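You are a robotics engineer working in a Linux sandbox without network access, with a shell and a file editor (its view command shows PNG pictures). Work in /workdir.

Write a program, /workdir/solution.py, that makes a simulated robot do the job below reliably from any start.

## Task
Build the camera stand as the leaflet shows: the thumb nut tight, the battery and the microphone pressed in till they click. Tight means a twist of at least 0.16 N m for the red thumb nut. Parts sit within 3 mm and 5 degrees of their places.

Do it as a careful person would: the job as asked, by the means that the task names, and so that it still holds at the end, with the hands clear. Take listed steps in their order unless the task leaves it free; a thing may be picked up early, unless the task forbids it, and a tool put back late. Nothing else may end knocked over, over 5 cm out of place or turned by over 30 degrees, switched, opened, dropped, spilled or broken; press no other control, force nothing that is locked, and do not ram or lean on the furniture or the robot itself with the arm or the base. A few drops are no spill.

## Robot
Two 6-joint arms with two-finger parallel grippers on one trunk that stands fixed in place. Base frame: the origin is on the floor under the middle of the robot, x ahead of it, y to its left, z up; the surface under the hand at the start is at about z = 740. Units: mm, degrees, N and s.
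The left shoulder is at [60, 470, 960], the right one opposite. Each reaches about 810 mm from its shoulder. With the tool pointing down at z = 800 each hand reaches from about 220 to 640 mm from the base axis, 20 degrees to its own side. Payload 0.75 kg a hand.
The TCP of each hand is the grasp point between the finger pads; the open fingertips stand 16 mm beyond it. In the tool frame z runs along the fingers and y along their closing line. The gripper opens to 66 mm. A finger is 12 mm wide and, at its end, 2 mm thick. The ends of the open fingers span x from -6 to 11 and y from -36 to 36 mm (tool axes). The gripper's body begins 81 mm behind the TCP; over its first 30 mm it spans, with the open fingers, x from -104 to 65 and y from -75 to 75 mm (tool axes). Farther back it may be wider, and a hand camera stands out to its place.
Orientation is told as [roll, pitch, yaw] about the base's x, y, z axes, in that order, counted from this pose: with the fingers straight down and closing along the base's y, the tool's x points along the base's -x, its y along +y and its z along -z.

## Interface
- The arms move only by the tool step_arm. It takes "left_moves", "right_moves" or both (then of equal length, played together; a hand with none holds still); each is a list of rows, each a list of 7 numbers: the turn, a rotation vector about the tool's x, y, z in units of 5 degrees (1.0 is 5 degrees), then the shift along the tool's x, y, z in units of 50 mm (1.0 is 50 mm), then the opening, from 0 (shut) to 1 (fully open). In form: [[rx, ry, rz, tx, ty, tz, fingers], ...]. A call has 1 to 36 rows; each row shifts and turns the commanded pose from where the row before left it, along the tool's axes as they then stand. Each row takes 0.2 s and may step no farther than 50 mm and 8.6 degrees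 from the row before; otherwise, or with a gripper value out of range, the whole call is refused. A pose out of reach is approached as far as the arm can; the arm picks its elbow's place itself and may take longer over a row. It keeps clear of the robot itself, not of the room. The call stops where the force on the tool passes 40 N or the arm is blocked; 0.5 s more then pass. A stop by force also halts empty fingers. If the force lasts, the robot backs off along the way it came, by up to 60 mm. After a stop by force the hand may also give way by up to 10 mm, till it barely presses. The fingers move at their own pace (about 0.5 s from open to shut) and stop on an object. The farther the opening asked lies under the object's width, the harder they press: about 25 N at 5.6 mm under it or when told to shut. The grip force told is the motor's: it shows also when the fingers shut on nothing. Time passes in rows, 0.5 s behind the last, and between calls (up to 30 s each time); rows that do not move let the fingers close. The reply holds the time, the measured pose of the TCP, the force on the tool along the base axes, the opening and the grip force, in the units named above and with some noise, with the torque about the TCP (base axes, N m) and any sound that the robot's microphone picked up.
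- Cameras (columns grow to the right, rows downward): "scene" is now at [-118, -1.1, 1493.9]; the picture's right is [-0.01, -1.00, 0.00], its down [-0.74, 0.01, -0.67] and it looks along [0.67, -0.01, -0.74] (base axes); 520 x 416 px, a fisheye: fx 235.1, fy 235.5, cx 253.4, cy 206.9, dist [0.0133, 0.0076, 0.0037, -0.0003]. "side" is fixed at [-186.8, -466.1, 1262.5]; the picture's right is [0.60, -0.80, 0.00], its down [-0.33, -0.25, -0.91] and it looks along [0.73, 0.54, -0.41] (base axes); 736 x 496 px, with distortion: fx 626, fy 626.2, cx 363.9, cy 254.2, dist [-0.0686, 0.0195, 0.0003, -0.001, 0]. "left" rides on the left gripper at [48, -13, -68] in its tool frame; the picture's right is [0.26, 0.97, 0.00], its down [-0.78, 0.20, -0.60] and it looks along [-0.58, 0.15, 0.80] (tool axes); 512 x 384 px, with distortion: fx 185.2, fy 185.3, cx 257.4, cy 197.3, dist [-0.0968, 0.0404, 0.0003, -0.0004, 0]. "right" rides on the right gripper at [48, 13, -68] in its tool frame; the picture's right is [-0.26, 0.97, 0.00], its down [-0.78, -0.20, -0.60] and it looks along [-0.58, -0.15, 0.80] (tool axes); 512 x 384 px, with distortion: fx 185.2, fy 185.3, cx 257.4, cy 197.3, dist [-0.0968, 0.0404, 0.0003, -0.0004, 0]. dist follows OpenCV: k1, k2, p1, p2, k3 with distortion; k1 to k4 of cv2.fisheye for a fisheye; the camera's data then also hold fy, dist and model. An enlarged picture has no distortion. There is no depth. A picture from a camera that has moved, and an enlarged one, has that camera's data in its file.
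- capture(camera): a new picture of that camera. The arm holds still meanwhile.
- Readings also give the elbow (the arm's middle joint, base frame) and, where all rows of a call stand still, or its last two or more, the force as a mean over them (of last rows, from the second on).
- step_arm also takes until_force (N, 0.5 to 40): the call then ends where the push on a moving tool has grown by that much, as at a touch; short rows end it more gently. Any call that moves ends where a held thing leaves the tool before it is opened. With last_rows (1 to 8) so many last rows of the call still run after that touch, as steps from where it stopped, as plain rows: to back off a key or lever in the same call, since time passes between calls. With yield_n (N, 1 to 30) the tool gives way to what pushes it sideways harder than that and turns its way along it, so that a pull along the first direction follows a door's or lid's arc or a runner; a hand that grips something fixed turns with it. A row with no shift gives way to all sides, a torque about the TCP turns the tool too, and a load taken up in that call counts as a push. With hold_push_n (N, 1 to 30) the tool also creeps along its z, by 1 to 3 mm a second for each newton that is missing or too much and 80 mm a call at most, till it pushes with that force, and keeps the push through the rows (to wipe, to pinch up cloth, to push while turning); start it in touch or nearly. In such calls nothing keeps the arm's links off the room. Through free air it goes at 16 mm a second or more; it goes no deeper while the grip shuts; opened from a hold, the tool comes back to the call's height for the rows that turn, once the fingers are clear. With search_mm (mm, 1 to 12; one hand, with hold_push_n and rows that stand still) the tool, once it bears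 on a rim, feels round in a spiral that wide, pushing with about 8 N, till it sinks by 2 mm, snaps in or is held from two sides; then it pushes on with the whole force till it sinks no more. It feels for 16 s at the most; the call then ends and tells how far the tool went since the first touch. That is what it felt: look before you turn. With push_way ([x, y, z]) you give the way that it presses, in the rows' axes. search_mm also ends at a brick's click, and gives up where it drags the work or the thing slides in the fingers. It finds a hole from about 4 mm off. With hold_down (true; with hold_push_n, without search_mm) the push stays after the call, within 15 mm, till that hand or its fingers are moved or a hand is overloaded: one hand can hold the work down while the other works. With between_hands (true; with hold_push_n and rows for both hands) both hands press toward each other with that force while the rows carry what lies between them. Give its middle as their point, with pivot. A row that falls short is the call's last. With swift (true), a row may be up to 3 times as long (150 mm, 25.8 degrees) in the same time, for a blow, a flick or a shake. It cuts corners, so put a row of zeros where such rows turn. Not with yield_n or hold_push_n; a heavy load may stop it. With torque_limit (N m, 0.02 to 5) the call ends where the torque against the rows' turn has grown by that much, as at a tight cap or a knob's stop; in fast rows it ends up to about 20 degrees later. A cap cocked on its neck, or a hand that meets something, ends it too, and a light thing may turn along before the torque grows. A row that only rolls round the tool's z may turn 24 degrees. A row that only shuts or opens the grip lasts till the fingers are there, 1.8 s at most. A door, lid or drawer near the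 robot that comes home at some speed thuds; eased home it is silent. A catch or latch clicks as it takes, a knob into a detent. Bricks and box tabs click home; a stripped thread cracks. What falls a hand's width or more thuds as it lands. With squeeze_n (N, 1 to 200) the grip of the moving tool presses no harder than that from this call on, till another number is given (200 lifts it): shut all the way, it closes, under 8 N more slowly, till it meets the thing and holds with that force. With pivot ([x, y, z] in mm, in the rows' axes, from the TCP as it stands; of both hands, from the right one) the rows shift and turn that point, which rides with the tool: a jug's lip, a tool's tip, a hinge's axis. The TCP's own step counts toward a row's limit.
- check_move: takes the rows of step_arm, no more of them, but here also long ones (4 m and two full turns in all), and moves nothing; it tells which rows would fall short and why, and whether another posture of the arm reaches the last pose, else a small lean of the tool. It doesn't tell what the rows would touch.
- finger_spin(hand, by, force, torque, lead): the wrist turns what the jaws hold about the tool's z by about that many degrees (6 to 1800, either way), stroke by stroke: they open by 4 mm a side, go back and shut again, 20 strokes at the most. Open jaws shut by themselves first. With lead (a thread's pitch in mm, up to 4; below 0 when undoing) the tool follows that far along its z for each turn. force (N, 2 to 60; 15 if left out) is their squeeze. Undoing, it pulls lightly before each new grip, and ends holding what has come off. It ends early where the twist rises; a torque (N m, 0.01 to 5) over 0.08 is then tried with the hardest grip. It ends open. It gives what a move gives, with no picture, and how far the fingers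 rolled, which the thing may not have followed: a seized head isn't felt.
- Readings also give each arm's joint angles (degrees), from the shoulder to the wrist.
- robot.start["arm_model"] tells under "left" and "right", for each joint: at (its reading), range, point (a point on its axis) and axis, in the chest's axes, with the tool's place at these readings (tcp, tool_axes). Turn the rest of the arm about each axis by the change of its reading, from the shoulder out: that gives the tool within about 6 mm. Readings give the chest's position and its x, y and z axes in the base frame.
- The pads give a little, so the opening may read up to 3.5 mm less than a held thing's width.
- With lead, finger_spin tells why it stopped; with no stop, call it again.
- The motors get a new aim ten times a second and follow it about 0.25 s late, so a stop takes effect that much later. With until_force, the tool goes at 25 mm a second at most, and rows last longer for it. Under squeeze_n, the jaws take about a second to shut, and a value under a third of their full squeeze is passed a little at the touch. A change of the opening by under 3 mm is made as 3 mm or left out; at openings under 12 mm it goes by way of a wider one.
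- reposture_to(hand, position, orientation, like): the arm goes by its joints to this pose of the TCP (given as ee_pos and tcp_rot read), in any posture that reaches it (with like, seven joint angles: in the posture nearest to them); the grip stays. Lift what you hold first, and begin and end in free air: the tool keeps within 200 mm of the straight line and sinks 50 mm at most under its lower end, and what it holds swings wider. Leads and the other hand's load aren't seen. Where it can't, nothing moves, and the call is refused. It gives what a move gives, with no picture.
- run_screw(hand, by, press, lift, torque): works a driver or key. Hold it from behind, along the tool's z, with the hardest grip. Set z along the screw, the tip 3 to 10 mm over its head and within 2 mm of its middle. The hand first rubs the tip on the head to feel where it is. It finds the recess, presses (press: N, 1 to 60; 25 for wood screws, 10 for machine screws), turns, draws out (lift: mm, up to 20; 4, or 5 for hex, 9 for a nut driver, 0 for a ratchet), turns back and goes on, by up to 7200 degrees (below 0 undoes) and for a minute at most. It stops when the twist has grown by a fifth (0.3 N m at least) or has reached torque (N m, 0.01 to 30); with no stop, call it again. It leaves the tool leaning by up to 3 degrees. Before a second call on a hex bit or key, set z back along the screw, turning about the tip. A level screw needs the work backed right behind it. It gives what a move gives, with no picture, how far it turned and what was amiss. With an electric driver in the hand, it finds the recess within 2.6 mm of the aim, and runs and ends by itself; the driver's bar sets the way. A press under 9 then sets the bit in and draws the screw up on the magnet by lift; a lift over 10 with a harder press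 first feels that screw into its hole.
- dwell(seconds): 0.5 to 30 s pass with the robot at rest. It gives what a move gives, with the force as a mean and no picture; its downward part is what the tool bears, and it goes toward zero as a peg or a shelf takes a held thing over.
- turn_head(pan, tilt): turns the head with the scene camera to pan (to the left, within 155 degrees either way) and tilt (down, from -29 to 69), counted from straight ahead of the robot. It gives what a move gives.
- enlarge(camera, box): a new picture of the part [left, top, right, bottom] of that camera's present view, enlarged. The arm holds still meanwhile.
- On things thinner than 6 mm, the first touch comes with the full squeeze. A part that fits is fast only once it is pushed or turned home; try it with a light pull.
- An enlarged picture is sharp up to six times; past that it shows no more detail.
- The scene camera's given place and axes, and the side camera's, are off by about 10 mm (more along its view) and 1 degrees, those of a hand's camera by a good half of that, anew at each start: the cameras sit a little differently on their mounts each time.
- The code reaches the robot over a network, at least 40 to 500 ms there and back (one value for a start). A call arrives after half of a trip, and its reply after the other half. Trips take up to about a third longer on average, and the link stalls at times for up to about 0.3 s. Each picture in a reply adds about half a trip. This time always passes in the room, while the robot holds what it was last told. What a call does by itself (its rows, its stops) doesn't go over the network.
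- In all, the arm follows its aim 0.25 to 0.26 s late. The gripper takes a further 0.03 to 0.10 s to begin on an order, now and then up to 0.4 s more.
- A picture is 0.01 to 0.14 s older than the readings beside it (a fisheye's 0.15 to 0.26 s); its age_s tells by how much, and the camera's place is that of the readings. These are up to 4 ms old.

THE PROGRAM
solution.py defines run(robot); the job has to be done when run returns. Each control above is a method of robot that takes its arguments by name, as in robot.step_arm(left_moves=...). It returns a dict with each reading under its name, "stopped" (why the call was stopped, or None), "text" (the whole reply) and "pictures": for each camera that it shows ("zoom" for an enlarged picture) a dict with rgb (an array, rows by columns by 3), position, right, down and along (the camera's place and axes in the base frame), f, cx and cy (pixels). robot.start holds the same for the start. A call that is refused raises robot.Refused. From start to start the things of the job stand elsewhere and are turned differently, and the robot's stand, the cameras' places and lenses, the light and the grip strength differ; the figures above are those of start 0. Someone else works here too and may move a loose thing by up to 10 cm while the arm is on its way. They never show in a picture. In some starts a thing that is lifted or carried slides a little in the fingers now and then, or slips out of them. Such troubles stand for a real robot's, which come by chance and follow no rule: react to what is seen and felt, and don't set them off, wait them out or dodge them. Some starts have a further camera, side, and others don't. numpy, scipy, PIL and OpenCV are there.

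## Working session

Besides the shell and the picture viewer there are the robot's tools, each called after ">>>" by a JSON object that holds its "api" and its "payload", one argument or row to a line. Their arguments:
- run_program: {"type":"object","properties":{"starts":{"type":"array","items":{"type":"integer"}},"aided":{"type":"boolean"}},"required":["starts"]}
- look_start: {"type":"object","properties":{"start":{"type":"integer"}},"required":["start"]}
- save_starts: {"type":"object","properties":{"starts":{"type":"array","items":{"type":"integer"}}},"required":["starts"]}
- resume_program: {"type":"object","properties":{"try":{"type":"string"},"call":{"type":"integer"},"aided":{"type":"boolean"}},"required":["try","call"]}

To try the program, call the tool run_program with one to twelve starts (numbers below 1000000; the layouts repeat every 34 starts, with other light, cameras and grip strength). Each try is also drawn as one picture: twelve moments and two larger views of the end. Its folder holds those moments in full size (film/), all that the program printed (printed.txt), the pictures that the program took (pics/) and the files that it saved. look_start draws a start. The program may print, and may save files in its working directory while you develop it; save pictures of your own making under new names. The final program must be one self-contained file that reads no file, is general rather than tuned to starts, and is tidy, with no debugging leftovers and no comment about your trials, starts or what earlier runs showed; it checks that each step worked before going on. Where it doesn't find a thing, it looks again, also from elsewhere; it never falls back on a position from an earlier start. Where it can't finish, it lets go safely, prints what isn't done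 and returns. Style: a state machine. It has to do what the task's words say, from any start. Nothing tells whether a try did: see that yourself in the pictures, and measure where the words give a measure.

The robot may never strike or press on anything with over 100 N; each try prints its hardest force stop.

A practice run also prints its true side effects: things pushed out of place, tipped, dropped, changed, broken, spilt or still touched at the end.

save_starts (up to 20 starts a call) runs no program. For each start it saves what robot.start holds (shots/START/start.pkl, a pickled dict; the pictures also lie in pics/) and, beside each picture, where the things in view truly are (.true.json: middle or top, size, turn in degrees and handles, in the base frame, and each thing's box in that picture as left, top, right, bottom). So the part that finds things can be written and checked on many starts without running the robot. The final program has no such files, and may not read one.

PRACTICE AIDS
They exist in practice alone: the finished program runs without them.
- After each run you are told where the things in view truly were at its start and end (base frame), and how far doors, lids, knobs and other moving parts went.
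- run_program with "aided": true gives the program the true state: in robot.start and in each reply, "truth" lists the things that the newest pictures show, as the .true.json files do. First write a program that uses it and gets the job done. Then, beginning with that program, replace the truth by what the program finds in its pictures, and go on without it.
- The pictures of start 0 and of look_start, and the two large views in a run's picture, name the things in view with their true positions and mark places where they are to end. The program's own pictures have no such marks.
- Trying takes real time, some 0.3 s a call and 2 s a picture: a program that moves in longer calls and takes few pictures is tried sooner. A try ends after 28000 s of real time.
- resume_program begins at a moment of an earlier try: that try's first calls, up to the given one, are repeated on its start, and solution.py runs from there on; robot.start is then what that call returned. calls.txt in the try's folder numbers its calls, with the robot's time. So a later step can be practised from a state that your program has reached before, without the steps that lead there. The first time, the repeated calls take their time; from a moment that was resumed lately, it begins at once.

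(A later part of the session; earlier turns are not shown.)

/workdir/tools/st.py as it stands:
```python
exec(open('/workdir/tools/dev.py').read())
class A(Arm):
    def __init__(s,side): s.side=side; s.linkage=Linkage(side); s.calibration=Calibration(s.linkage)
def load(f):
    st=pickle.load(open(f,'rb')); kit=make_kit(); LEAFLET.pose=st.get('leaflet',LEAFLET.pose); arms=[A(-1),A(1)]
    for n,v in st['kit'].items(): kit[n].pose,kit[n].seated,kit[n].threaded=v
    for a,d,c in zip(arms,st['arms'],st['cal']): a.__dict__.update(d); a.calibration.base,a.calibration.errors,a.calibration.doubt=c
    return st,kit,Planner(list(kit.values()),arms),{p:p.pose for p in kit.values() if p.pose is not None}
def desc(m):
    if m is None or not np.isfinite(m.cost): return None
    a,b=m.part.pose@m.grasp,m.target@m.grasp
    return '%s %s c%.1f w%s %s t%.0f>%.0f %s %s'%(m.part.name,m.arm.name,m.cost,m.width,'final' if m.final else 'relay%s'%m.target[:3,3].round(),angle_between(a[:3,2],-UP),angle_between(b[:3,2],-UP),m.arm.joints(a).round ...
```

```bash
cd /workdir && cat src/80_job.py
```

```text
# ---------------------------------------------------------------- the job

PARKED = np.array([-45.0, -26, 115, 0, 88, 0])
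TRIES, SETBACKS = 16, 80
EASIEST_FIRST = "column", "ring light", "arm", "camera", "battery", "thumb nut", "microphone", "counterweight"
HOVER = 3.5
# The nut: its pitch, the length of its thread and the last stretch of it (degrees), and the twist that it gets.
PITCH, THREAD, CAREFUL_FROM, TIGHT = 1.25, 2160.0, 90.0, 0.2
# Where, beside the measured seat, a part is tried again when it does not go in.
HOPS = [(0, 0)] * 3 + [r * rot_z(a)[:2, 0] for r, n in ((1.4, 4), (2.6, 7)) for a in np.arange(n) * 360 / n]
# Places that a hand looks at when the head camera does not find a part.
LOOKOUTS = [(40, -450), (40, 450), (130, 330), (130, -330), (130, 120), (130, -120), (-130, -400), (-130, 400),
            (-150, -130), (-150, 130), (-20, -250), (-20, 250)]


def way_out(pose):
    """The direction in which a part leaves a pose: along its own z where it stands, else straight up."""
    return pose[:3, 2] if pose[2, 2] > 0.99 else UP


class Job:
    """The state machine. Each state is a method that does one step and names the next."""

    def __init__(self, robot):
        self.rig = Rig(robot)
        self.arms = self.rig.arms
        self.kit = make_kit()
        self.parts = list(self.kit.values())
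        self.planner = Planner(self.parts, self.arms)
        self.barred = {part: [] for part in self.parts}
        self.tries, self.searches = dict.fromkeys(self.parts, 0), dict.fromkeys(self.parts, 0)
        self.foot, self.battery = self.parts[:2]
        self.foot.pose, self.foot.seated = self.foot.seat, True
        self.part = self.move = self.grip = None
        self.covered = np.zeros(0, complex)
        self.setbacks, self.to_turn = 0, THREAD

    def run(self):
        state = self.start
        while state:
            try:
                state = state()
            except (Setback, ValueError, cv2.error) as setback:
                print(f"Setback: {setback}.")
                self.setbacks += 1
                state = self.recover if self.setbacks < SETBACKS + 5 else None
        for part in self.parts:
            if not part.seated:
                print(f"Not done: the {part.name} is not fitted.")

    # ------------------------------------------------------------ what is where

    def things(self, *but):
        """The poses of the parts that have been found, by part."""
        return {part: part.pose for part in self.parts if part.pose is not None and part not in but}

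    def relief(self, *but):
        return Relief(self.things(*but), self.move.room if self.move else ROOM)

    def bodies(self, *but):
        """The board and the parts; in a fit, those of the stand move with what carries them."""
        return {None: BOARD, **{part: Body(part.mesh, pose, part.chain() if part.seated else (), part.seated)
                                for part, pose in self.things(*but).items()}}

    def stand_play(self, centre):
        return {part: carried(part.play, part.pose, centre) for part in self.parts if part.seated}

    def hand_views(self, arm, points):
        """The whole picture of a hand's camera and one of these points enlarged, without the fingers."""
        views = [self.rig.hand_view(arm), self.rig.hand_view(arm, apply(inv(arm.pose), points))]
        for view in views:
            view.cover(fingers_mesh(arm.width), np.eye(4), view.f / 70)
            view.pose = arm.pose @ view.pose
        return views

    def views_at_stand(self, arm, pose):
        """What the hand's camera and the head's show of the part at a pose, and of what it goes on."""
        focus = np.r_[apply(pose, self.part.corners), cube(pose[:3, 3] - 10 * UP, 22)]
        scene = self.rig.scene_view(np.r_[focus, cube(pose[:3, 3], 45)])
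        scene.cover(gripper_mesh(arm.width), arm.pose, scene.f / 300)
        return self.hand_views(arm, focus) + [scene]

    def locate(self, arm, views, bodies, centre, priors=None, searched=()):
        """Fits the bodies to the views, and corrects the arm's calibration by what is fixed among them."""
        H, doubt = arm.calibration.forecast(arm.q, centre)
        priors = {"hand": doubt, "scene": spread(0.5, 0.1), **self.stand_play(centre), **(priors or {})}
        fit = Fit(views, list(bodies.values()), priors, centre).solve("hand", *searched)
        if fit.matched(BOARD)[0] > 0.3 or fit.matched()[0] > 0.4:
            arm.calibration.learn(H, doubt, *fit.found("hand"))
        return fit

    def look_at_held(self):
        """Measures how the part sits in the jaws; gives the pose that it is to take."""
        arm, part, final = self.move.arm, self.part, self.move.final
        pose = arm.pose @ self.grip
        views = self.views_at_stand(arm, pose) if final else self.hand_views(arm, apply(pose, part.corners))
        slid = twist_between(inv(self.move.grasp), self.grip, PINCH) * [1, 0, 1, 0, 1, 0]
        guess, best = twist(slid, PINCH) @ inv(self.move.grasp), (0.0, None, None)
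        for mm, degrees in ((2.5, 4), (7, 15)):
            bodies = self.bodies(part)
            held = bodies[part] = Body(part.mesh, arm.pose @ guess, ("hand", "grip"))
            doubt = spread((mm, 0.8, mm), (part.sway, degrees, 0.8))
            priors = {"grip": carried(doubt, arm.pose @ shift(*PINCH), pose[:3, 3])}
            fit = self.locate(arm, views, bodies, pose[:3, 3], priors, ("grip",) + part.chain()[1:-1] * final)
            if fit.matched(held)[0] > best[0]:
                target = bodies[part.base].pose @ part.seat if final else self.move.target
                best = fit.matched(held)[0], inv(arm.pose) @ held.pose, target
            if best[0] > 0.5:
                break
        if best[0] < 0.25:
            if final:
                raise Setback(f"the {part.name} is not seen in the jaws")
            return self.move.target
        self.grip = best[1]
        if part is self.battery and final and print_on(arm.pose @ self.grip, views, []) + part.ink[0] < -INK / 3:
            part.ink[0] = -INK
            raise Setback("the battery's label is not up")
        return part.nearest_twin(best[2], self.move.target)

    def look_closely(self, arm, doubt):
        """Measures the part with a hand's camera; tells whether it is seen about there, and whether it is hidden."""
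        part, bodies = self.part, self.bodies(self.part)
        views = self.hand_views(arm, cube(part.middle(), min(part.radius, 70) + 10))
        self.locate(arm, views, bodies, part.middle())
        others = scenery(bodies)
        views = [view.looking_for(part, others) for view in views]
        score, pose = weigh(part, part.pose, views, others, doubt)
        hidden = colour_match(part, part.pose, views, others)[1] < 0.6
        enough = 2 * FAINT if hidden else FAINT
        flat = laid_flat(part, pose if score > enough else part.pose, views[0].pose[:3, 3])
        if flat is not None:
            H, hand = arm.calibration.forecast(arm.q, part.middle(flat))
            body = Body(part.mesh, flat, ("part",))
            priors = {"hand": hand, "part": spread((3, 3, 0.3), (0.4, 0.4, 5))}
            fit = Fit(views, [body] + others, priors, part.middle(flat)).solve("part")
            flat_score = weigh(part, body.pose, views, others, spread(0.1, 0.1))[0]
            if flat_score > max(enough, 0.85 * score):
                arm.calibration.learn(H, hand, *fit.found("hand"))
                score, pose = flat_score, body.pose
        if score > enough:
            part.pose = part.nearest_twin(pose, part.pose)
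            if part is self.battery:
                read_label(part, views, others)
        return score > enough, hidden

    def look_at_seat(self, arm):
        """Measures the part where it was let go on the stand; gives its pose relative to its seat."""
        part, bodies = self.part, self.bodies()
        views = self.views_at_stand(arm, part.pose)
        self.locate(arm, views, bodies, part.pose[:3, 3], searched=part.chain()[1:-1])
        seat = part.nearest_twin(bodies[part.base].pose @ part.seat, part.pose)
        del bodies[part]
        guesses = seat, part.pose, seat @ shift(z=(inv(seat) @ part.pose)[2, 3])
        score, pose = best_of(weigh(part, pose, views, scenery(bodies), spread(1.5, 1.5)) for pose in guesses)
        if score < FAINT:
            raise Setback(f"the {part.name} is not seen in its place")
        part.pose = part.nearest_twin(pose, part.pose)
        return inv(seat) @ part.nearest_twin(pose, seat)

    def track(self, part, views):
        """Checks by the head camera's views that a part is where it was, and else looks for it all over."""
        others, fitted = scenery(self.bodies(part)), part.seated or part.threaded
        views, score = [view.looking_for(part, others) for view in views], 0.0
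        if part.pose is not None:
            score = weigh(part, part.pose, views, others, spread(2, 3))[0]
            if score > (POSSIBLE if fitted else LIKELY) or colour_match(part, part.pose, views, others)[1] < 0.5:
                return
        better, pose = find(part, views, others, self.barred[part])
        if POSSIBLE < better < SURE:
            close = self.rig.scene_view(cube(part.middle(pose), part.radius + 30)).looking_for(part, others)
            better, pose = best_of([(0.9 * better, pose), find(part, [close], others, self.barred[part])])
        if fitted:
            if better < SURE or np.linalg.norm(part.middle(pose) - part.middle()) < 8:
                return
            print(f"The {part.name} has come off.")
        elif better < max(score + 0.1, POSSIBLE, 0.3 - 0.05 * self.searches[part]):
            return
        part.found_at(pose)

    # ------------------------------------------------------------ ways of moving

    def travel(self, arm, goal, relief):
        """Takes an arm, with what it holds, to these joint positions."""
        load = None if self.grip is None else apply(self.grip, np.r_[self.part.dabs, self.part.corners[::3]])
        arm.regain_aim()
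        arm.follow(relief.route(arm, goal, arm.width, load))

    def park(self, arm):
        if not arm.parked:
            self.travel(arm, PARKED, self.relief())
            arm.lose_aim()
            arm.parked = True

    def make_way_for(self, arm):
        self.park(self.arms[1 - self.arms.index(arm)])

    def holding(self):
        width = self.move.width
        return self.grip is not None and max(width - 5, EMPTY) < self.move.arm.width < width + 2.5

    def check_hold(self):
        if not self.holding():
            raise Setback(f"the jaws do not hold the {self.part.name}")

    def opening(self, tool):
        """How wide the jaws can be round the part, at this pose of the tool."""
        play = self.relief(self.part).play(tool[None], self.move.width)[0]
        return min(self.move.width + max(play, PLAYS[0]), FULL_OPENING)

    def let_go(self, arm):
        """Opens the jaws and draws them back."""
        arm.ease()
        arm.grip(max(arm.width + 4, self.opening(arm.pose)))
        self.grip = None
        arm.line(arm.pose @ shift(z=-BACK_OFF))

    def lift(self):
        """Lifts the held part clear of where it is; one that is fast gets no more than a light pull."""
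        arm, start = self.move.arm, self.move.arm.pose
        self.check_hold()
        arm.line(shift(z=20 if self.part.fastening else 35) @ start)
        if arm.pose[2, 3] < start[2, 3] + 4:
            self.let_go(arm)
            raise Setback(f"the {self.part.name} is stuck")
        arm.line(shift(z=self.part.rise) @ start)
        self.check_hold()

    def height(self, target):
        """How far the held part is above a pose."""
        return (self.move.arm.pose @ self.grip - target)[:3, 3] @ way_out(target)

    def tool_for(self, target, height):
        return shift(*height * way_out(target)) @ target @ inv(self.grip)

    def bring(self, target, height, slack=1.0):
        """Brings the held part to a height above a pose."""
        self.move.arm.move(self.tool_for(target, height), self.grip[:3, 3], slack)

    def lower(self, target, touch):
        """Lowers the held part toward a pose till it is held up; gives its height."""
        return self.move.arm.lower(self.tool_for(target, 0), self.grip[:3, 3], touch, way_out(target))

    def set_down(self):
        """Lowers the held part onto whatever is under it."""
        arm, relief = self.move.arm, self.relief()
        drop = relief.arm_clearance(arm, arm.q[None], arm.width, apply(self.grip, self.part.dabs))[0]
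        arm.line(shift(z=-max(drop, 0)) @ arm.pose)
        self.lower(shift(z=-40) @ arm.pose @ self.grip, np.inf)

    def wiggle(self, target, force):
        """Rubs and twists the held part a little with the wrist, while pressing on it."""
        arm, tip = self.move.arm, self.grip[:3, 3]
        down, lead = arm.downward(tip)
        aim = arm.at_ease(arm.q) + 2 * down + lead + arm.strain(-force * UP, tip)
        aim += arm.steer(arm.error(self.tool_for(target, self.height(target)), tip), tip)
        rubs = [arm.steer([1.5 * np.cos(a), 1.5 * np.sin(a), 0, 0, 0, 2.5 * np.sin(a / 2)], tip)
                for a in np.arange(1, 13) * np.pi / 3]
        arm.command([aim + rub for rub in rubs] + [aim] * 2)
        return self.height(target)

    def push_home(self, target):
        """Presses ever harder on the held part, and eases off again; tells whether it has clicked."""
        arm, tip = self.move.arm, self.grip[:3, 3]
        down, lead = arm.downward(tip)
        aim = arm.at_ease(arm.q) + 3 * down + lead
        for force in range(4, 42, 3):
            arm.command([aim + arm.strain(-force * UP, tip)] * 3)
            if self.rig.clicked or np.linalg.norm(arm.force) > 35 or self.height(target) < -13:
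                break
        arm.command([arm.rest] * 2)
        arm.command([aim - lead] * 2)
        arm.ease()
        return self.rig.clicked

    def stroke(self, grasp, push, most=340):
        """Turns the nut clockwise as far as the arm can; gives the joints' path, and whether the nut is tight.

        The twist is the torque's rise, in the last few readings, over that at the same point of earlier strokes."""
        arm, part, begin = self.move.arm, self.part, self.part.pose

        def turned_by(angle):
            return begin @ frame(rot_z(-angle), np.multiply.outer(-angle / 360 * PITCH, UP))

        angles = np.arange(0.0, most, STROKE_STEP)
        free = can_turn(arm, turned_by(angles) @ grasp, self.relief(part))
        angles = angles[:3 + np.argmin(np.r_[free[3:], False])]
        path = arm.joints(turned_by(angles) @ grasp)
        lead = np.clip(np.gradient(path, axis=0) / 0.15, -1, 1) * arm.drag(path)
        aims = arm.at_ease(path) + lead + arm.strain(-push * UP, PINCH, path)
        earlier, angle, rises = np.array(self.move.torques).reshape(-1, 2), 0.0, np.zeros(4)
        while angle < angles[-1] and rises.mean() < TIGHT:
            step = min(2.5 if self.to_turn < CAREFUL_FROM or rises[-1] > 0.15 else 30.0, angles[-1] - angle)
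< truncated lines 293-348 >
...       distance, angle = gap(foot.pose, best[1])
        if distance > 1.5 or angle > 0.6:
            motion = frame(rot_z(log_rot(best[1][:3, :3])[2]), best[1][:3, 3] * [1, 1, 0]) @ inv(foot.pose)
            for part in self.parts:
                if part.seated or part.threaded:
                    part.pose = motion @ part.pose

    def calibrate(self):
        """Each hand looks at its fingertips and at the board from a few poses."""
        relief = self.relief()
        for arm in self.arms:
            arm.opening = 44.0
            looks, tips = [], []
            for x, y, tilt, roll in ((-60, 230, 10, 0), (-50, 130, 30, 50), (-40, 130, 30, -50)):
                spot = np.array([x, -y * arm.side, 170.0])
                way = np.degrees(np.arctan2(*(spot - arm.shoulder)[1::-1]))
                R = rot_z(way) @ rot_y(-tilt) @ np.diag([-1.0, 1, -1]) @ rot_z(roll)
                self.travel(arm, np.clip(arm.joints(frame(R, spot)), *JOINT_RANGE), relief)
                looks.append((arm.q, self.rig.hand_view(arm)))
                tips.append(self.rig.hand_view(arm, cube((3, 0, 2), (20, 45, 20))))
            fit = Fit(tips, [Body(fingertips_mesh(arm.width), np.eye(4))], {"hand": spread(4.5, 0.4)},
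                      arm.camera[:3, 3]).solve("hand").solve("hand")
            arm.mount_error = fit.motion("hand")
            for q, view in looks:
                view.pose = arm.mount_error @ view.pose
                view.cover(fingers_mesh(arm.width), np.eye(4), 3)
                view.pose = arm.calibration.pose(q) @ view.pose
                H, doubt = arm.calibration.forecast(q, view.pose[:3, 3])
                fit = Fit([view], [BOARD, Body(self.foot.mesh, self.foot.pose)], {"hand": doubt}, view.pose[:3, 3],
                          count=500).solve("hand").solve("hand")
                if fit.matched()[0] > 0.35:
                    arm.calibration.learn(H, doubt, *fit.found("hand"))
                arm.calibration.moved(60)
            self.park(arm)
        return self.survey

    def survey(self):
        """With both hands out of the way, checks what is built and finds what is not."""
        for arm in self.arms:
            self.park(arm)
        self.move = None
        views = self.table_views(spread(0.5, 0.1))
        self.follow_foot(views)
        for part in map(self.kit.get, EASIEST_FIRST):
            carries = any(other.base is part and (other.seated or other.threaded) for other in self.parts)
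            if not (carries or part.felt):
                self.track(part, views)
        if self.battery.pose is not None and not self.battery.seated:
            close = self.rig.scene_view(cube(self.battery.middle(), 40))
            read_label(self.battery, [close], scenery(self.bodies(self.battery)))
        waiting = [part for part in self.parts if not part.seated]
        if not waiting or self.tries[waiting[0]] >= TRIES or self.setbacks >= SETBACKS:
            return None
        self.part = next((part for part in waiting if part.pose is None and not self.searches[part]), waiting[0])
        return self.take_nut if self.part.threaded else self.search if self.part.pose is None else self.plan

    def search(self):
        """Looks for a part with the hands' cameras; each search looks from other sides and is less choosy."""
        part, relief, earlier = self.part, self.relief(), self.searches[self.part]
        self.tries[part] += 1
        self.searches[part] += 1
        for x, y in LOOKOUTS if part.pose is None else [part.middle()[:2]] + LOOKOUTS:
            arm = self.arms[0 if y > 0 else 1]
            q = lookout(arm, np.array([x, y, 15.0]), (0, 50, -50)[earlier % 3], relief)
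            if q is None:
                continue
            self.make_way_for(arm)
            arm.opening = FULL_OPENING
            self.travel(arm, q, relief)
            views, bodies = self.hand_views(arm, cube((x, y, 15), (90, 90, 15))), self.bodies(part)
            self.locate(arm, views, bodies, np.array([x, y, 15.0]))
            others = scenery(bodies)
            score, pose = find(part, [views[1].looking_for(part, others)], others, self.barred[part])
            if score > max(0.45 - 0.05 * earlier * (part.pose is None), 0.3):
                part.found_at(pose)
                return self.survey
        del self.barred[part][:1]
        if not (part.small and len(self.covered)):
            raise Setback(f"the {part.name} is not to be seen")
        return self.feel

    def feel(self):
        """Feels for a part where cloth may hide it, touch by touch, with the shut fingertips.

        An arm goes all the way down till it has met the part or the table once, which tells its true height."""
        part, self.move = self.part, None
        hunch, relief, levelled = Hunch(part, self.covered), self.relief(part), set()
        for _ in range(TOUCHES):
            arm, tool = hunch.next_touch(self.arms, relief)
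            depth, leeway = (TOUCH_TO, 4.5) if arm in levelled else (hunch.height + 10, 7.5)
            self.make_way_for(arm)
            arm.opening = 0.0
            self.travel(arm, arm.joints(shift(z=TOUCH_FROM) @ tool), relief)
            held_up = arm.lower(shift(z=3 - depth) @ tool, SHUT_TIPS, depth - 3) > -3
            height = apply(arm.pose, SHUT_TIPS)[2]
            hit = held_up and abs(height - hunch.height) < leeway
            if hit or held_up and height < leeway:
                arm.calibration.learn_height(arm.q, SHUT_TIPS, hunch.height * hit)
                levelled.add(arm)
            hunch.touched(arm.pose, hit)
            arm.line(shift(z=TOUCH_FROM + max(hunch.height - height, 0)) @ arm.pose)
            if (pose := hunch.pose()) is not None:
                part.found_at(pose, felt=True)
                return self.survey
        part.left_its_place()
        raise Setback(f"the {part.name} is neither to be seen nor to be felt")

    # ------------------------------------------------------------ states: moving a part

    def plan(self):
        """Chooses the next pick and place; where there is none, the part that is due gets a closer look."""
        self.tries[self.part] += 1
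        self.move = self.planner.next_move(self.part, self.things())
        if self.move is None:
            print(f"No hand can bring the {self.part.name} to its place from where it seems to lie.")
            return self.search
        self.part = self.move.part
        self.make_way_for(self.move.arm)
        return self.reach

    def reach(self):
        """Goes to just before the part, and closes in on it by looking from close by."""
        arm, part, planned = self.move.arm, self.part, self.part.pose
        arm.opening = self.opening(part.pose @ self.move.grasp)
        self.travel(arm, arm.joints(part.pose @ self.move.grasp @ shift(z=-BACK_OFF)), self.relief())
        for back, doubt in ((25, spread(5, 6)), (0, spread(1.5, 2))):
            seen, hidden = self.look_closely(arm, doubt)
            covered = np.any(np.abs(self.covered - complex(*part.middle()[:2])) < 3)
            if back and covered and part.small and not (seen or part.felt):
                return self.feel
            if not (seen or hidden):
                self.barred[part].append(part.middle())
                part.left_its_place()
                raise Setback(f"the {part.name} is not where it was")
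            distance, angle = gap(planned @ self.move.grasp, part.pose @ self.move.grasp)
            if distance > 20 or angle > 15:
                raise Setback(f"the {part.name} lies otherwise than it seemed")
            arm.move(part.pose @ self.move.grasp @ shift(z=-back), slack=4 if back else 1.5)
        return self.grasp

    def grasp(self):
        arm, part = self.move.arm, self.part
        arm.grip(0)
        self.barred[part] = self.barred[part] + [part.middle()] if arm.width < EMPTY else []
        self.grip, self.move.origin, self.rig.clicked = inv(self.move.grasp), part.pose, False
        part.left_its_place()
        self.lift()
        return self.carry

    def carry(self):
        arm, part = self.move.arm, self.part
        above = part.travel + 25 if self.move.final else 40
        self.travel(arm, arm.joints(self.tool_for(self.move.target, above)), self.relief())
        self.check_hold()
        self.move.target = self.look_at_held()
        tool = self.tool_for(self.move.target, 0)
        planned, needed = discomfort(arm.joints(np.array([self.move.target @ self.move.grasp, tool])))
        clearance = self.relief().clearance(tool[None], *gripper_points(round(arm.width)))[0]
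        if clearance < -3 or planned < 1 and needed == np.inf:
            raise Setback(f"the {part.name} has slid too far in the jaws")
        return self.fit if self.move.final else self.lay

    def lay(self):
        """Sets the part down on the mat, to take it anew."""
        target = self.move.target
        self.bring(target, 5, slack=3)
        self.lower(target, 0)
        self.part.pose = target
        self.let_go(self.move.arm)
        return self.survey

    def fit(self):
        """Lines the part up over its seat and lowers it in; where it stands on the rim it hops aside."""
        part = self.part
        self.bring(self.move.target, part.travel + 14, slack=3)
        for number, hop in enumerate(HOPS):
            self.bring(shift(*hop) @ self.move.target, part.travel + HOVER, slack=2)
            self.check_hold()
            if number < 3 or number % 4 == 3:
                self.move.target = self.look_at_held()
            target = shift(*hop) @ self.move.target
            self.bring(target, part.travel + HOVER - 0.5)
            height = self.lower(target, part.travel)
            if height > part.travel - part.entry:
                height = self.wiggle(target, 2)
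            if height < part.travel - part.entry:
                self.move.target = target
                return {"click": self.press, "thread": self.start_thread}.get(part.fastening, self.sink)
        raise Setback(f"the {part.name} does not go in")

    def sink(self):
        """Works a part that has entered its seat all the way down."""
        target = self.move.target
        for force in (3, 4, 6, 8):
            if self.height(target) > 1.5 and self.lower(target, np.inf) > 1.5:
                self.wiggle(target, force)
        return self.release

    def press(self):
        """Presses the part in till it clicks; if it does not, once more with a fresh and higher grip."""
        arm, target = self.move.arm, self.move.target
        if not self.push_home(target):
            arm.grip(self.opening(arm.pose))
            arm.move(shift(z=3) @ target @ self.move.grasp, slack=2)
            arm.grip(0)
            self.grip = inv(arm.pose) @ shift(z=1) @ target
            self.check_hold()
            if not (self.rig.clicked or self.push_home(target)):
                self.part.ink[0] -= INK
                raise Setback(f"the {self.part.name} does not click")
        return self.release

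    def start_thread(self):
        """Gives the nut its first stroke under a light push, and lets it stand on the thread."""
        part, arm = self.part, self.move.arm
        part.pose = self.move.target @ shift(z=self.height(self.move.target))
        self.to_turn = THREAD
        self.stroke(inv(self.grip), push=2.0, most=95)
        part.threaded = self.height(self.move.target) < part.travel - 1
        if not part.threaded:
            raise Setback(f"the {part.name} does not take the thread")
        self.let_go(arm)
        return self.take_nut

    def take_nut(self):
        """Goes to the threaded nut with the grasp that makes the longest strokes."""
        part = self.part
        part.pose = shift(*part.pose[:3, 3])
        self.tries[part] += 1
        self.move = self.planner.strokes(part, self.things())
        arm, part.pose = self.move.arm, self.move.target
        self.make_way_for(arm)
        arm.opening = STROKE_OPENING + 6
        self.travel(arm, arm.joints(part.pose @ self.move.grasp @ shift(z=-BACK_OFF)), self.relief())
        arm.line(part.pose @ self.move.grasp @ shift(z=-20))
        return self.screw

    def screw(self):
        """Looks how far the nut has come, and gives it about a turn more, stroke by stroke."""
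        part, move, arm = self.part, self.move, self.move.arm
        offset = self.look_at_seat(arm)[:3, 3]
        if np.hypot(*offset[:2]) > 4 or offset[2] > part.travel + 2:
            raise Setback(f"the {part.name} is not on its thread")
        self.to_turn = np.clip(self.to_turn, *((offset[2] + np.array([-1.5, 1.0])) * 360 / PITCH))
        move.looks += 1
        if move.looks > 14:
            raise Setback(f"the {part.name} does not get tight")
        begin, enough = frame(move.target[:3, :3], part.pose[:3, 3]), self.to_turn - 360
        while self.to_turn > enough:
            part.pose = begin
            arm.move(begin @ move.grasp, slack=2.5)
            arm.grip(0)
            if arm.width < move.width - 5:
                raise Setback(f"the jaws have missed the {part.name}")
            path, tight = self.stroke(move.grasp, push=5.0)
            if tight:
                return self.release
            arm.ease()
            arm.grip(STROKE_OPENING)
            arm.follow(path[::-1], speed=40)
            begin = frame(begin[:3, :3], part.pose[:3, 3])
        return self.screw

    def release(self):
        """Lets go of the part and, unless its click has told so, checks that it is in its place."""
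        arm, part = self.move.arm, self.part
        if self.grip is not None:
            part.pose = arm.pose @ self.grip
        self.let_go(arm)
        if part.fastening != "click":
            on_axis = shift(z=part.anchor[2])
            distance, angle = gap(on_axis, self.look_at_seat(arm) @ on_axis)
            if distance > 3 or angle > (8 if part.threaded else 4):
                raise Setback(f"the {part.name} does not sit right")
        part.pose, part.seated = part.place(), True
        return self.survey

    def recover(self):
        """Puts down what is held, or draws the empty hand back, and starts afresh."""
        move, part = self.move, self.part
        if move is None:
            return self.start if self.rig.scene is None else self.survey
        arm = move.arm
        move.failures += 1
        self.planner.blame(move)
        if self.holding() and not part.threaded:
            arm.ease()
            if part.fastening == "click" and self.rig.clicked:
                return self.release
            if move.failures < 4:
                self.lift()
                self.move = self.planner.laying(move, inv(self.grip), self.things(part))
                return self.carry
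            self.set_down()
        if not arm.parked and move.failures < 6:
            self.let_go(arm)
        return self.survey


def run(robot):
    Job(robot).run()
```

```bash
cd /workdir && sed -n 285,345p src/80_job.py; cat exp/tfeel.py; cat exp/cloth.py
```

```text
        free = can_turn(arm, turned_by(angles) @ grasp, self.relief(part))
        angles = angles[:3 + np.argmin(np.r_[free[3:], False])]
        path = arm.joints(turned_by(angles) @ grasp)
        lead = np.clip(np.gradient(path, axis=0) / 0.15, -1, 1) * arm.drag(path)
        aims = arm.at_ease(path) + lead + arm.strain(-push * UP, PINCH, path)
        earlier, angle, rises = np.array(self.move.torques).reshape(-1, 2), 0.0, np.zeros(4)
        while angle < angles[-1] and rises.mean() < TIGHT:
            step = min(2.5 if self.to_turn < CAREFUL_FROM or rises[-1] > 0.15 else 30.0, angles[-1] - angle)
            ticks = angle + step * np.minimum(np.arange(1, step / STROKE_STEP + 2) * STROKE_STEP / step, 1)
            arm.command(np.array([np.interp(ticks, angles, joint) for joint in aims.T]).T)
            angle, self.to_turn = angle + step, self.to_turn - step
            part.pose = turned_by(angle)
            alike = earlier[np.abs(earlier[:, 0] - angle) < 31]
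            usual = np.average(alike[:, 1], weights=32 - np.abs(alike[:, 0] - angle)) if len(alike) else 0.06
            rises = np.r_[rises[1:], arm.upright_torque - usual]
            if rises[-1] < 0.1:
                self.move.torques.append((angle, arm.upright_torque))
        return path, rises.mean() >= TIGHT

    # ------------------------------------------------------------ states: getting to know the table

    def start(self):
        """Clears the head camera's view and finds the board."""
        for arm in self.arms:
            arm.regain_aim()
            arm.follow(np.linspace(arm.q, PARKED, 30), speed=35)
            arm.parked = True
        self.rig.face_table()
        for half in (160, 200, 130):
            picture = self.rig.enlarged("scene", np.array([[260 - half, 208], [260 + half, 208]]))
            view = View(picture, camera_pose(picture))
            if find_board(view, list(self.bodies().values())):
                self.rig.base = view.pose @ inv(camera_pose(picture))
                views = self.table_views(spread(4, 0.4))
                if not any(find_leaflet(self.rig.scene_view(cube((300, 0, 130), (100, half_y, 135))))
                           for half_y in (280, 400)):
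                    print("The leaflet is not seen; the hands keep clear of the back of the table.")
                self.covered = covered_spots(views)
                for arm in self.arms:
                    arm.calibration.base = self.rig.base
                self.kit["column"].pose = shift(*COLUMN_HOLDER, MAT)
                return self.calibrate
        print("The board was not found.")
        return None

    def table_views(self, doubt):
        """Three enlarged views that cover the table; they also correct the head camera's pose."""
        views = [self.rig.scene_view(cube((10, y, 15), (250, 190, 15))) for y in (330, 0, -330)]
        priors = {"scene": doubt, **self.stand_play(np.zeros(3))}
        fit = Fit(views, list(self.bodies().values()), priors, np.zeros(3), count=600).solve("scene")
        self.rig.base = fit.motion("scene") @ self.rig.base
        return views

    def follow_foot(self, views):
        """Brings the stand's pose up to date if its foot has been shifted on the mat."""
        foot, best = self.foot, (0.0, self.foot.pose)
        for mm, degrees in ((2, 1), (12, 8), (45, 12)):
            bodies, prior = self.bodies(), {foot: spread((mm, mm, 0.05), (0.05, 0.05, degrees))}
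            score = Fit(views, list(bodies.values()), prior, foot.middle()).solve(foot, foot).matched(bodies[foot])[0]
            if score > best[0] + 0.08:
                best = score, bodies[foot].pose
exec(open('/workdir/tools/st.py').read())
run='runs/033_start23'
st,kit,pl,things=load(sorted(glob.glob(run+'/s/*plan*'))[0])
views=[]
for n in (10,11,12):
    p=json.load(open(f'{run}/pics/{n:03d}_zoom.json')); p['rgb']=cv2.imread(f'{run}/pics/{n:03d}_zoom.png')[...,::-1]
    views.append(View(p,st['base']@camera_pose(p)))
cov=covered_spots(views); print(len(cov))
ims=[]
for v in (views[0],views[2]):
    im=v.rgb.copy(); uv=v.project(np.c_[cov.real,cov.imag,np.full(len(cov),12)]); uv=uv[v.shows(uv)].astype(int); im[uv[:,1],uv[:,0]]=(255,0,255); ims.append(im[...,::-1])
cv2.imwrite('/tmp/a.png',np.hstack(ims))
rng=np.random.default_rng(1)
for name,sight in (('thumb nut',8),('thumb nut',70),('thumb nut',None),('counterweight',8),('counterweight',None),('battery',60),('camera',60),('microphone',60)):
    part=kit[name]; res=[]; t0=time.time()
    for k in range(6):
        c=cov[rng.integers(len(cov))]
        while abs(c.imag)<440: c=cov[rng.integers(len(cov))]
        true=part.lying(part.ups[0],rng.uniform(0,360),c.real,c.imag); pts=apply(true,np.r_[part.mesh.surface(1.0)[0]])
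        a=rng.uniform(0,6.28); part.sightings=[] if sight is None else [np.array([c.real+sight*np.cos(a),c.imag+sight*np.sin(a),10])]
        h=Hunch(part,cov); relief=Relief({}); pose=None
        try:
          for n in range(TOUCHES):
            arm,tool=h.next_touch(pl.arms,relief); arm.q=arm.joints(tool)
            tool=shift(*rng.normal(0,1.5,2),0)@tool
            l=apply(inv(tool),pts); hit=(l[:,0]>-1.4)&(l[:,0]<8.5)&(np.abs(l[:,1])<1.6)
            z=pts[hit,2].max() if hit.any() else 0
            H=z>h.height-TOUCH_TO and hit.sum()>8; z=z if H else h.height-5
            tool=shift(z=z-h.height)@tool
            if H: true=shift(*rng.normal(0,1,2))@true
            else:
                away=unit((part.middle(true)-apply(tool,SHUT_TIPS))*[1,1,0])
                for _ in range(12):
                    l=apply(inv(tool),pts); b=16-l[:,2]
                    if not ((b>0)&(l[:,0]>-1.4-.36*b)&(l[:,0]<8.5+.31*b)&(np.abs(l[:,1])<1.6+.38*b)).any(): break
                    true=shift(*away)@true; pts=pts+away
            pts=apply(true,part.mesh.surface(1.0)[0])
            h.touched(shift(*rng.normal(0,.7,2))@tool,H); pose=h.pose()
            if pose is not None: break
        except Setback as e: print(e,c)
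        res.append((n+1,None if pose is None else (round(float(np.linalg.norm(part.middle(pose)-part.middle(true))),1),round(angle_between(pose[:3,2],true[:3,2]) if name=='microphone' else gap(part.nearest_twin(pose,true),true)[1]))))
    print(name,sight,res,'%.0fs'%(time.time()-t0))

HIDE = [('thumb nut', (0, -520)), ('counterweight', (30, -540)), ('microphone', (-10, -530)), ('battery', (10, 520)), ('camera', (0, -540))]
_S = dict(k=-1, hidden=False)
def _aside(self, part, spots):
    self.part = part; things = self.things()
    self.move = self.planner.way(part, things, aside=spots or free_spots(part, self.arms, Relief(things)))
    if not np.isfinite(self.move.cost): raise _Stop()
    self.make_way_for(self.move.arm)
    return self.reach
def _plan(self):
    if _S['k'] < 0:
        part = min((p for p in self.parts[1:] if p.pose is not None and p.small), key=lambda p: p.middle()[1])
        if part.middle()[1] < -425: return _aside(self, part, None)
        _S['k'] = 0
    if _S['k'] >= len(HIDE): raise _Stop()
    part = self.part = self.kit[HIDE[_S['k']][0]]
    _S['n'] = _S.get('n', 0) + 1
    if _S['n'] > 6: raise _Stop()
    if part.pose is None or _S['hidden'] and not part.felt and _S['n'] == 1: return self.feel
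    return _aside(self, part, None if _S['hidden'] else [np.array(HIDE[_S['k']][1], float)])
Job.plan = _plan
_lay = Job.lay
def _lay2(self):
    r = _lay(self); _S['n'] = 0
    if _S['k'] >= 0:
        if _S['hidden']: _S['k'] += 1
        else:
            LOG('HIDDEN', self.part.name, self.part.middle(), _pose(self.part.pose)); self.part.sightings = [self.part.middle() + (40, 60 * np.sign(-self.part.middle()[1]), 0)]
            self.part.pose = None; self.searches[self.part] += 1
        _S['hidden'] = not _S['hidden']
    return r
Job.lay = _lay2
```

```bash
cd /workdir && cat src/30_parts.py
```

```text
# ---------------------------------------------------------------- the kit
# The world frame is the board's: its origin lies on the table under the board's middle, x points
# away from the robot and y to its left.

WOOD, GREEN, BLACK, WHITE, RED, ORANGE, BLUE, STEEL, GLASS, NAVY = range(10)
MAT, FOOT = 9.0, 19.0
SOCKET, TRAY, GRID = (-5.0, 44.8), (-5.0, 106.9), (-5.0, -63.6)
COLUMN_HOLDER = (75.0, 362.0)
CRADLE, PIN = 110.2, -62.1
LEAFLET_LEAN = 27.0
# Flat tops of the board and of what is fixed on it: x, y, half sizes, height.
TERRACES = [(0, 0, 150, 395, MAT), (-5, 2.5, 68, 127.5, FOOT), (*SOCKET, 19, 19, 53), (*TRAY, 32, 17, 29),
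            (-79.6, -206.3, 18, 24, 24.5), (85.3, -345.7, 14, 14, 27), (*COLUMN_HOLDER, 20, 20, 39)]


def ground(points, margin=0.0, terraces=TERRACES):
    """Height of the table or the board under these points."""
    height = np.zeros(np.shape(points)[:-1])
    for x, y, half_x, half_y, top in terraces:
        over = (np.abs(points[..., 0] - x) < half_x + margin) & (np.abs(points[..., 1] - y) < half_y + margin)
        height[over] = top
    return height


def floor(points):
    """The same without the small things that stand on the board."""
    return ground(points, terraces=TERRACES[:2])


def board_mesh():
    mesh = Mesh().box(WOOD, -150, 150, -395, 395, 0, 7.2).decal(GREEN, rect(144, 389.2, MAT - 0.3))
    for x, y, half_x, half_y, top in TERRACES[4:]:
        mesh.stack(WOOD, (half_x, half_y, MAT), (half_x, half_y, top), x=x, y=y)
    return mesh.decal(WOOD, circle(13.9, TERRACES[4][4] + 0.1, *TERRACES[4][:2]))


def leaflet_mesh():
    """The leaflet's panel with the frames of its drawings; the origin is the middle of its lower edge."""
    T = frame(rot_y(LEAFLET_LEAN) @ [[0, 0, -1], [-1, 0, 0], [0, 1, 0]])
    mesh = Mesh().loft(WHITE, *[apply(T, rect(209, 150.5, z, 0, 152.5)) for z in (-3, 0)])
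    for half_x, half_y, x in ((201, 132, 0), (201, 44, 0), (50.2, 132, -50.2), (50.2, 132, 50.2)):
        mesh.decal(WHITE, apply(T, rect(half_x, half_y, 0.1, x, 142)))
    return mesh


def foot_mesh():
    mesh = Mesh().stack(BLACK, (68, 127.5, MAT), (68, 127.5, FOOT - 1), (67, 126.5, FOOT), x=-5, y=2.5)
    mesh.decal(WHITE, rect(55.7, 55.7, FOOT + 0.1, *GRID)).decal(RED, circle(6.5, FOOT + 0.2, *GRID, n=16))
    mesh.stack(BLACK, (18.9, 18.9, FOOT), (18.9, 18.9, 53), (11.7, 11.7, 53), (10.3, 10.3, 51.6), (10.3, 10.3, FOOT),
               x=SOCKET[0], y=SOCKET[1], hollow=True)
    return mesh.stack(BLACK, (32.1, 16.9, FOOT), (32.1, 16.9, 28.8), (29.6, 14.6, 28.8), (28.3, 13.3, 27.5),
                      (28.3, 13.3, FOOT), x=TRAY[0], y=TRAY[1], hollow=True)


def column_mesh():
    mesh = Mesh().stack(STEEL, (10, 10, 0), (10, 10, 140))
    mesh.stack(STEEL, (7.05, 7.05, 140), (7.05, 7.05, 160.4), (5.5, 5.5, 162))
    return mesh.lathe(STEEL, (4, 162), (4, 173), (3, 174), n=16)


def arm_mesh():
    mesh = Mesh().box(BLACK, -77.8, -14.9, -10.8, 10.8, 0, 7.2).box(BLACK, 14.9, CRADLE - 33.9, -10.8, 10.8, 0, 7.2)
    mesh.stack(BLACK, (14.9, 14.9, 0), (14.9, 14.9, 22), (7.3, 7.3, 22), (7.3, 7.3, 0), hollow=True)
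    mesh.lathe(STEEL, (4.05, 7.2), (4.05, 33.2), (2.7, 37), x=PIN, n=16)
    mesh.stack(BLACK, (33.9, 24.9, 0), (33.9, 24.9, 17.2), (32, 23, 17.2), (30.5, 21.5, 15.7), (30.5, 21.5, 0),
               x=CRADLE, hollow=True)
    a = np.radians(np.arange(0, 360, 15))
    hole = np.c_[np.cos(a), np.sin(a), 0 * a]
    rim = hole / np.maximum(np.abs(hole[:, :1]) / 30.5, np.abs(hole[:, 1:2]) / 21.5) + [CRADLE, 0, 0]
    hole = 14.8 * hole + [CRADLE, 0, 0]
    mesh.loft(BLACK, rim, rim + 6.9 * UP, hole + 6.9 * UP, hole, hollow=True, edges=False)
    mesh.lathe(BLACK, (14.81, 0), (14.81, 6.9), (14.8, 6.9), (14.8, 0), x=CRADLE, n=24, hollow=True)
    for turn, inner in ((0, 33.9), (90, 24.9), (180, None), (270, 24.9)):
        T = frame(rot_z(turn), (CRADLE, 0, 0))
        if inner:
            mesh.loft(BLACK, *[apply(T, rect((69 - inner) / 2, 5.8, z, (69 + inner) / 2)) for z in (0, 7)])
        mesh.loft(BLACK, *[apply(T, rect(half, 5.8, z, 69 - half)) for half, z in ((2.2, 7), (2.2, 13.8), (1, 16))])
    return mesh


def camera_mesh():
    mesh = Mesh().block(BLUE, 30, 21, 13, 43, 1.5).lathe(BLACK, (10.5, 0), (12, 1.5), (12, 13))
    mesh.decal(GLASS, rect(10, 14.9, 43.1, 17.1)).decal(GLASS, rect(10, 14.9, 43.1, -17.1))
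    return mesh.decal(STEEL, circle(4.1, 43.1, n=16)).decal(BLACK, circle(2.4, 43.2, n=16))


def microphone_mesh():
    mesh = Mesh().lathe(WOOD, (0.8, 0), (1.7, 1.5), (1.7, 14), n=12).lathe(STEEL, (8, 14), (8, 34), n=24)
    return mesh.lathe(BLACK, (8.7, 34), (12, 37.3), (12, 54), (8.3, 60), n=24)


def tube_mesh(colour, *profile, n=32):
    return Mesh().lathe(colour, *profile, hollow=True, n=n)


def nut_mesh():
    return tube_mesh(RED, (9.5, 0), (9.5, 4.4), (15, 4.5), (15, 14.55), (14.55, 15), (4.75, 15), (4.3, 14.55), (4.3, 0),
                     n=40)


class Part:
    """A part of the kit, and what is known of it at present.

    anchor: the middle of its main patch of colour. order: how many turns about its z leave it the same.
    ups: its directions that can point up when it lies about; the steady ones come first.
    pinches: (point, closing axis, width) for the fingertips. seat: its pose on the part named base.
    travel: how far it moves from the first touch to its seat. fastening: what is done to it there.
    """

    def __init__(self, name, mesh, colour, anchor, order, ups, steady, pinches, base, seat, travel, fastening=None):
        self.name, self.mesh, self.colour, self.anchor = name, mesh, colour, np.array(anchor, float)
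        self.order, self.ups, self.steady, self.pinches = order, unit(ups), steady, pinches
        self.base, self.seat, self.travel, self.fastening = base, seat, travel, fastening
        self.corners = np.unique(mesh.quads.reshape(-1, 3).round(2), axis=0)
        self.skin = mesh.surface(3.0)[0]
        self.dabs, faces = mesh.surface(3.0 * np.sqrt(len(self.skin) / 150))
        self.dab_colours = mesh.colours[faces]
        self.radius = np.linalg.norm(self.corners - self.anchor, axis=1).max()
        self.sprawl = np.linalg.norm((self.corners - self.anchor) @ rot_between(self.ups[0], UP)[:2].T, axis=1).max()
        self.twins = frame(rot_z(np.arange(order) * 360 / order))
        self.rise = max(45.0, travel + 25)
        self.entry = 2.0 if fastening == "thread" else 4.0
        self.sway = 2.0 if name in ("ring light", "thumb nut") else 0.8
        self.play = spread(0.3, 0.7) if base else spread((0.7, 0.7, 0.05), (0.05, 0.05, 0.3))
        self.pose, self.ink, self.threaded, self.seated = None, np.zeros(4), False, False
        self.sightings, self.felt = [], False

    @property
    def round(self):
        return self.order > 4

    @property
    def small(self):
        return self.radius < 50

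    def found_at(self, pose, felt=False):
        """Notes that the part has been seen, or felt, lying loose at a new pose."""
        self.pose, self.ink, self.threaded, self.seated = pose, np.zeros(4), False, False
        self.sightings, self.felt = self.sightings + [self.middle()], felt

    def left_its_place(self):
        self.pose, self.felt = None, False

    def chain(self):
        """The parts that carry this one in the stand, from the foot up, and itself."""
        return (self.base.chain() if self.base else ()) + (self,)

    def place(self):
        """Its pose in the finished stand."""
        return self.base.place() @ self.seat if self.base else self.pose

    def middle(self, pose=None):
        return apply(self.pose if pose is None else pose, self.anchor)

    def lying(self, up, yaw, x, y):
        """Its pose when it lies with its anchor over x, y."""
        R = rot_z(yaw) @ rot_between(up, UP)
        height = floor(np.array([x, y])) - ((self.corners - self.anchor) @ R[2]).min()
        return frame(R, (x, y, height)) @ shift(*-self.anchor)

    def yaws(self, up, step):
        """The turns about the vertical that give different looks."""
        if up[2] > 0.999:
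            return [0.0] if self.round else np.arange(0, 360 / self.order, step)
        return np.arange(0, 360, step)

    def nearest_twin(self, pose, like):
        """Of the poses that look the same as pose, the one nearest to like."""
        M = pose[:3, :3].T @ like[:3, :3]
        turn = np.degrees(np.arctan2(M[1, 0] - M[0, 1], M[0, 0] + M[1, 1]))
        if not self.round:
            turn = np.round(turn * self.order / 360) * 360 / self.order
        return pose @ frame(rot_z(turn))


def make_kit():
    """The parts by their names, in the leaflet's order."""
    X, Y, Z = np.eye(3)
    parts = [
        Part("foot", foot_mesh(), BLACK, (-5, 2.5, FOOT), 1, [Z], 1, [], None, np.eye(4), 0),
        Part("battery", Mesh().block(ORANGE, 28, 13, 0, 26, 1.3), ORANGE, (0, 0, 13), 2, [Z, Y, X, -Z], 2,
             [((0, 0, 23), Y, 26), ((0, 0, 23), X, 56), ((0, 0, 13), X, 56), ((0, 0, 13), Z, 26)],
             "foot", shift(*TRAY, FOOT), 10, "click"),
        Part("column", column_mesh(), STEEL, (0, 0, 80), 4, [Z, X], 2,
             [((0, 0, 85), Y, 20), ((0, 0, 120), Y, 20)], "foot", shift(*SOCKET, FOOT), 34),
        Part("arm", arm_mesh(), BLACK, (CRADLE, 0, 9), 1, [Z], 1,
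             [((0, 0, 13), Y, 30), ((0, 0, 18), X, 30)], "column", frame(rot_z(-90), (0, 0, 140)), 22),
        Part("thumb nut", nut_mesh(), RED, (0, 0, 9), 24, [Z, X], 1,
             [((0, 0, 11.5), Y, 30)], "column", shift(0, 0, 162.4), 11.6, "thread"),
        Part("counterweight", tube_mesh(STEEL, (19, 0), (19, 24), (5.5, 24), (4.3, 22.8), (4.3, 0)), STEEL,
             (0, 0, 12), 24, [Z, X], 1, [((0, 0, 14), Y, 38)], "arm", shift(PIN, 0, 7.2), 30),
        Part("ring light", tube_mesh(STEEL, (64, 0), (64, 17), (63, 18), (46.6, 18), (45.6, 17), (45.6, 0), n=64),
             STEEL, (0, 0, 14), 36, [Z], 1, [((0, 54.8, 13), Y, 18.4), ((0, 54.8, 16), Y, 18.4)],
             "arm", shift(CRADLE, 0, 7), 9),
        Part("camera", camera_mesh(), BLUE, (0, 0, 28), 2, [Z, Y, X, -Z, (0, 0.81, 0.59), (0.58, 0, 0.81)], 3,
             [((0, 0, 34), Y, 42), ((0, 0, 34), X, 60), ((0, 0, 28), X, 60)],
             "arm", shift(CRADLE, 0, -6.1), 10.3),
        Part("microphone", microphone_mesh(), BLACK, (0, 0, 46), 24, [X, (0.95, 0, -0.3), (0.75, 0, 0.66), Z], 1,
             [((0, 0, 44), Y, 24), ((0, 0, 51), Y, 24), ((0, 0, 24), Y, 16), ((0, 0, 4.5), Y, 3.4)],
             "camera", shift(0, 0, 29), 14, "click"),
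    ]
    kit = {part.name: part for part in parts}
    for part in parts:
        part.base = kit.get(part.base)
    return kit
```

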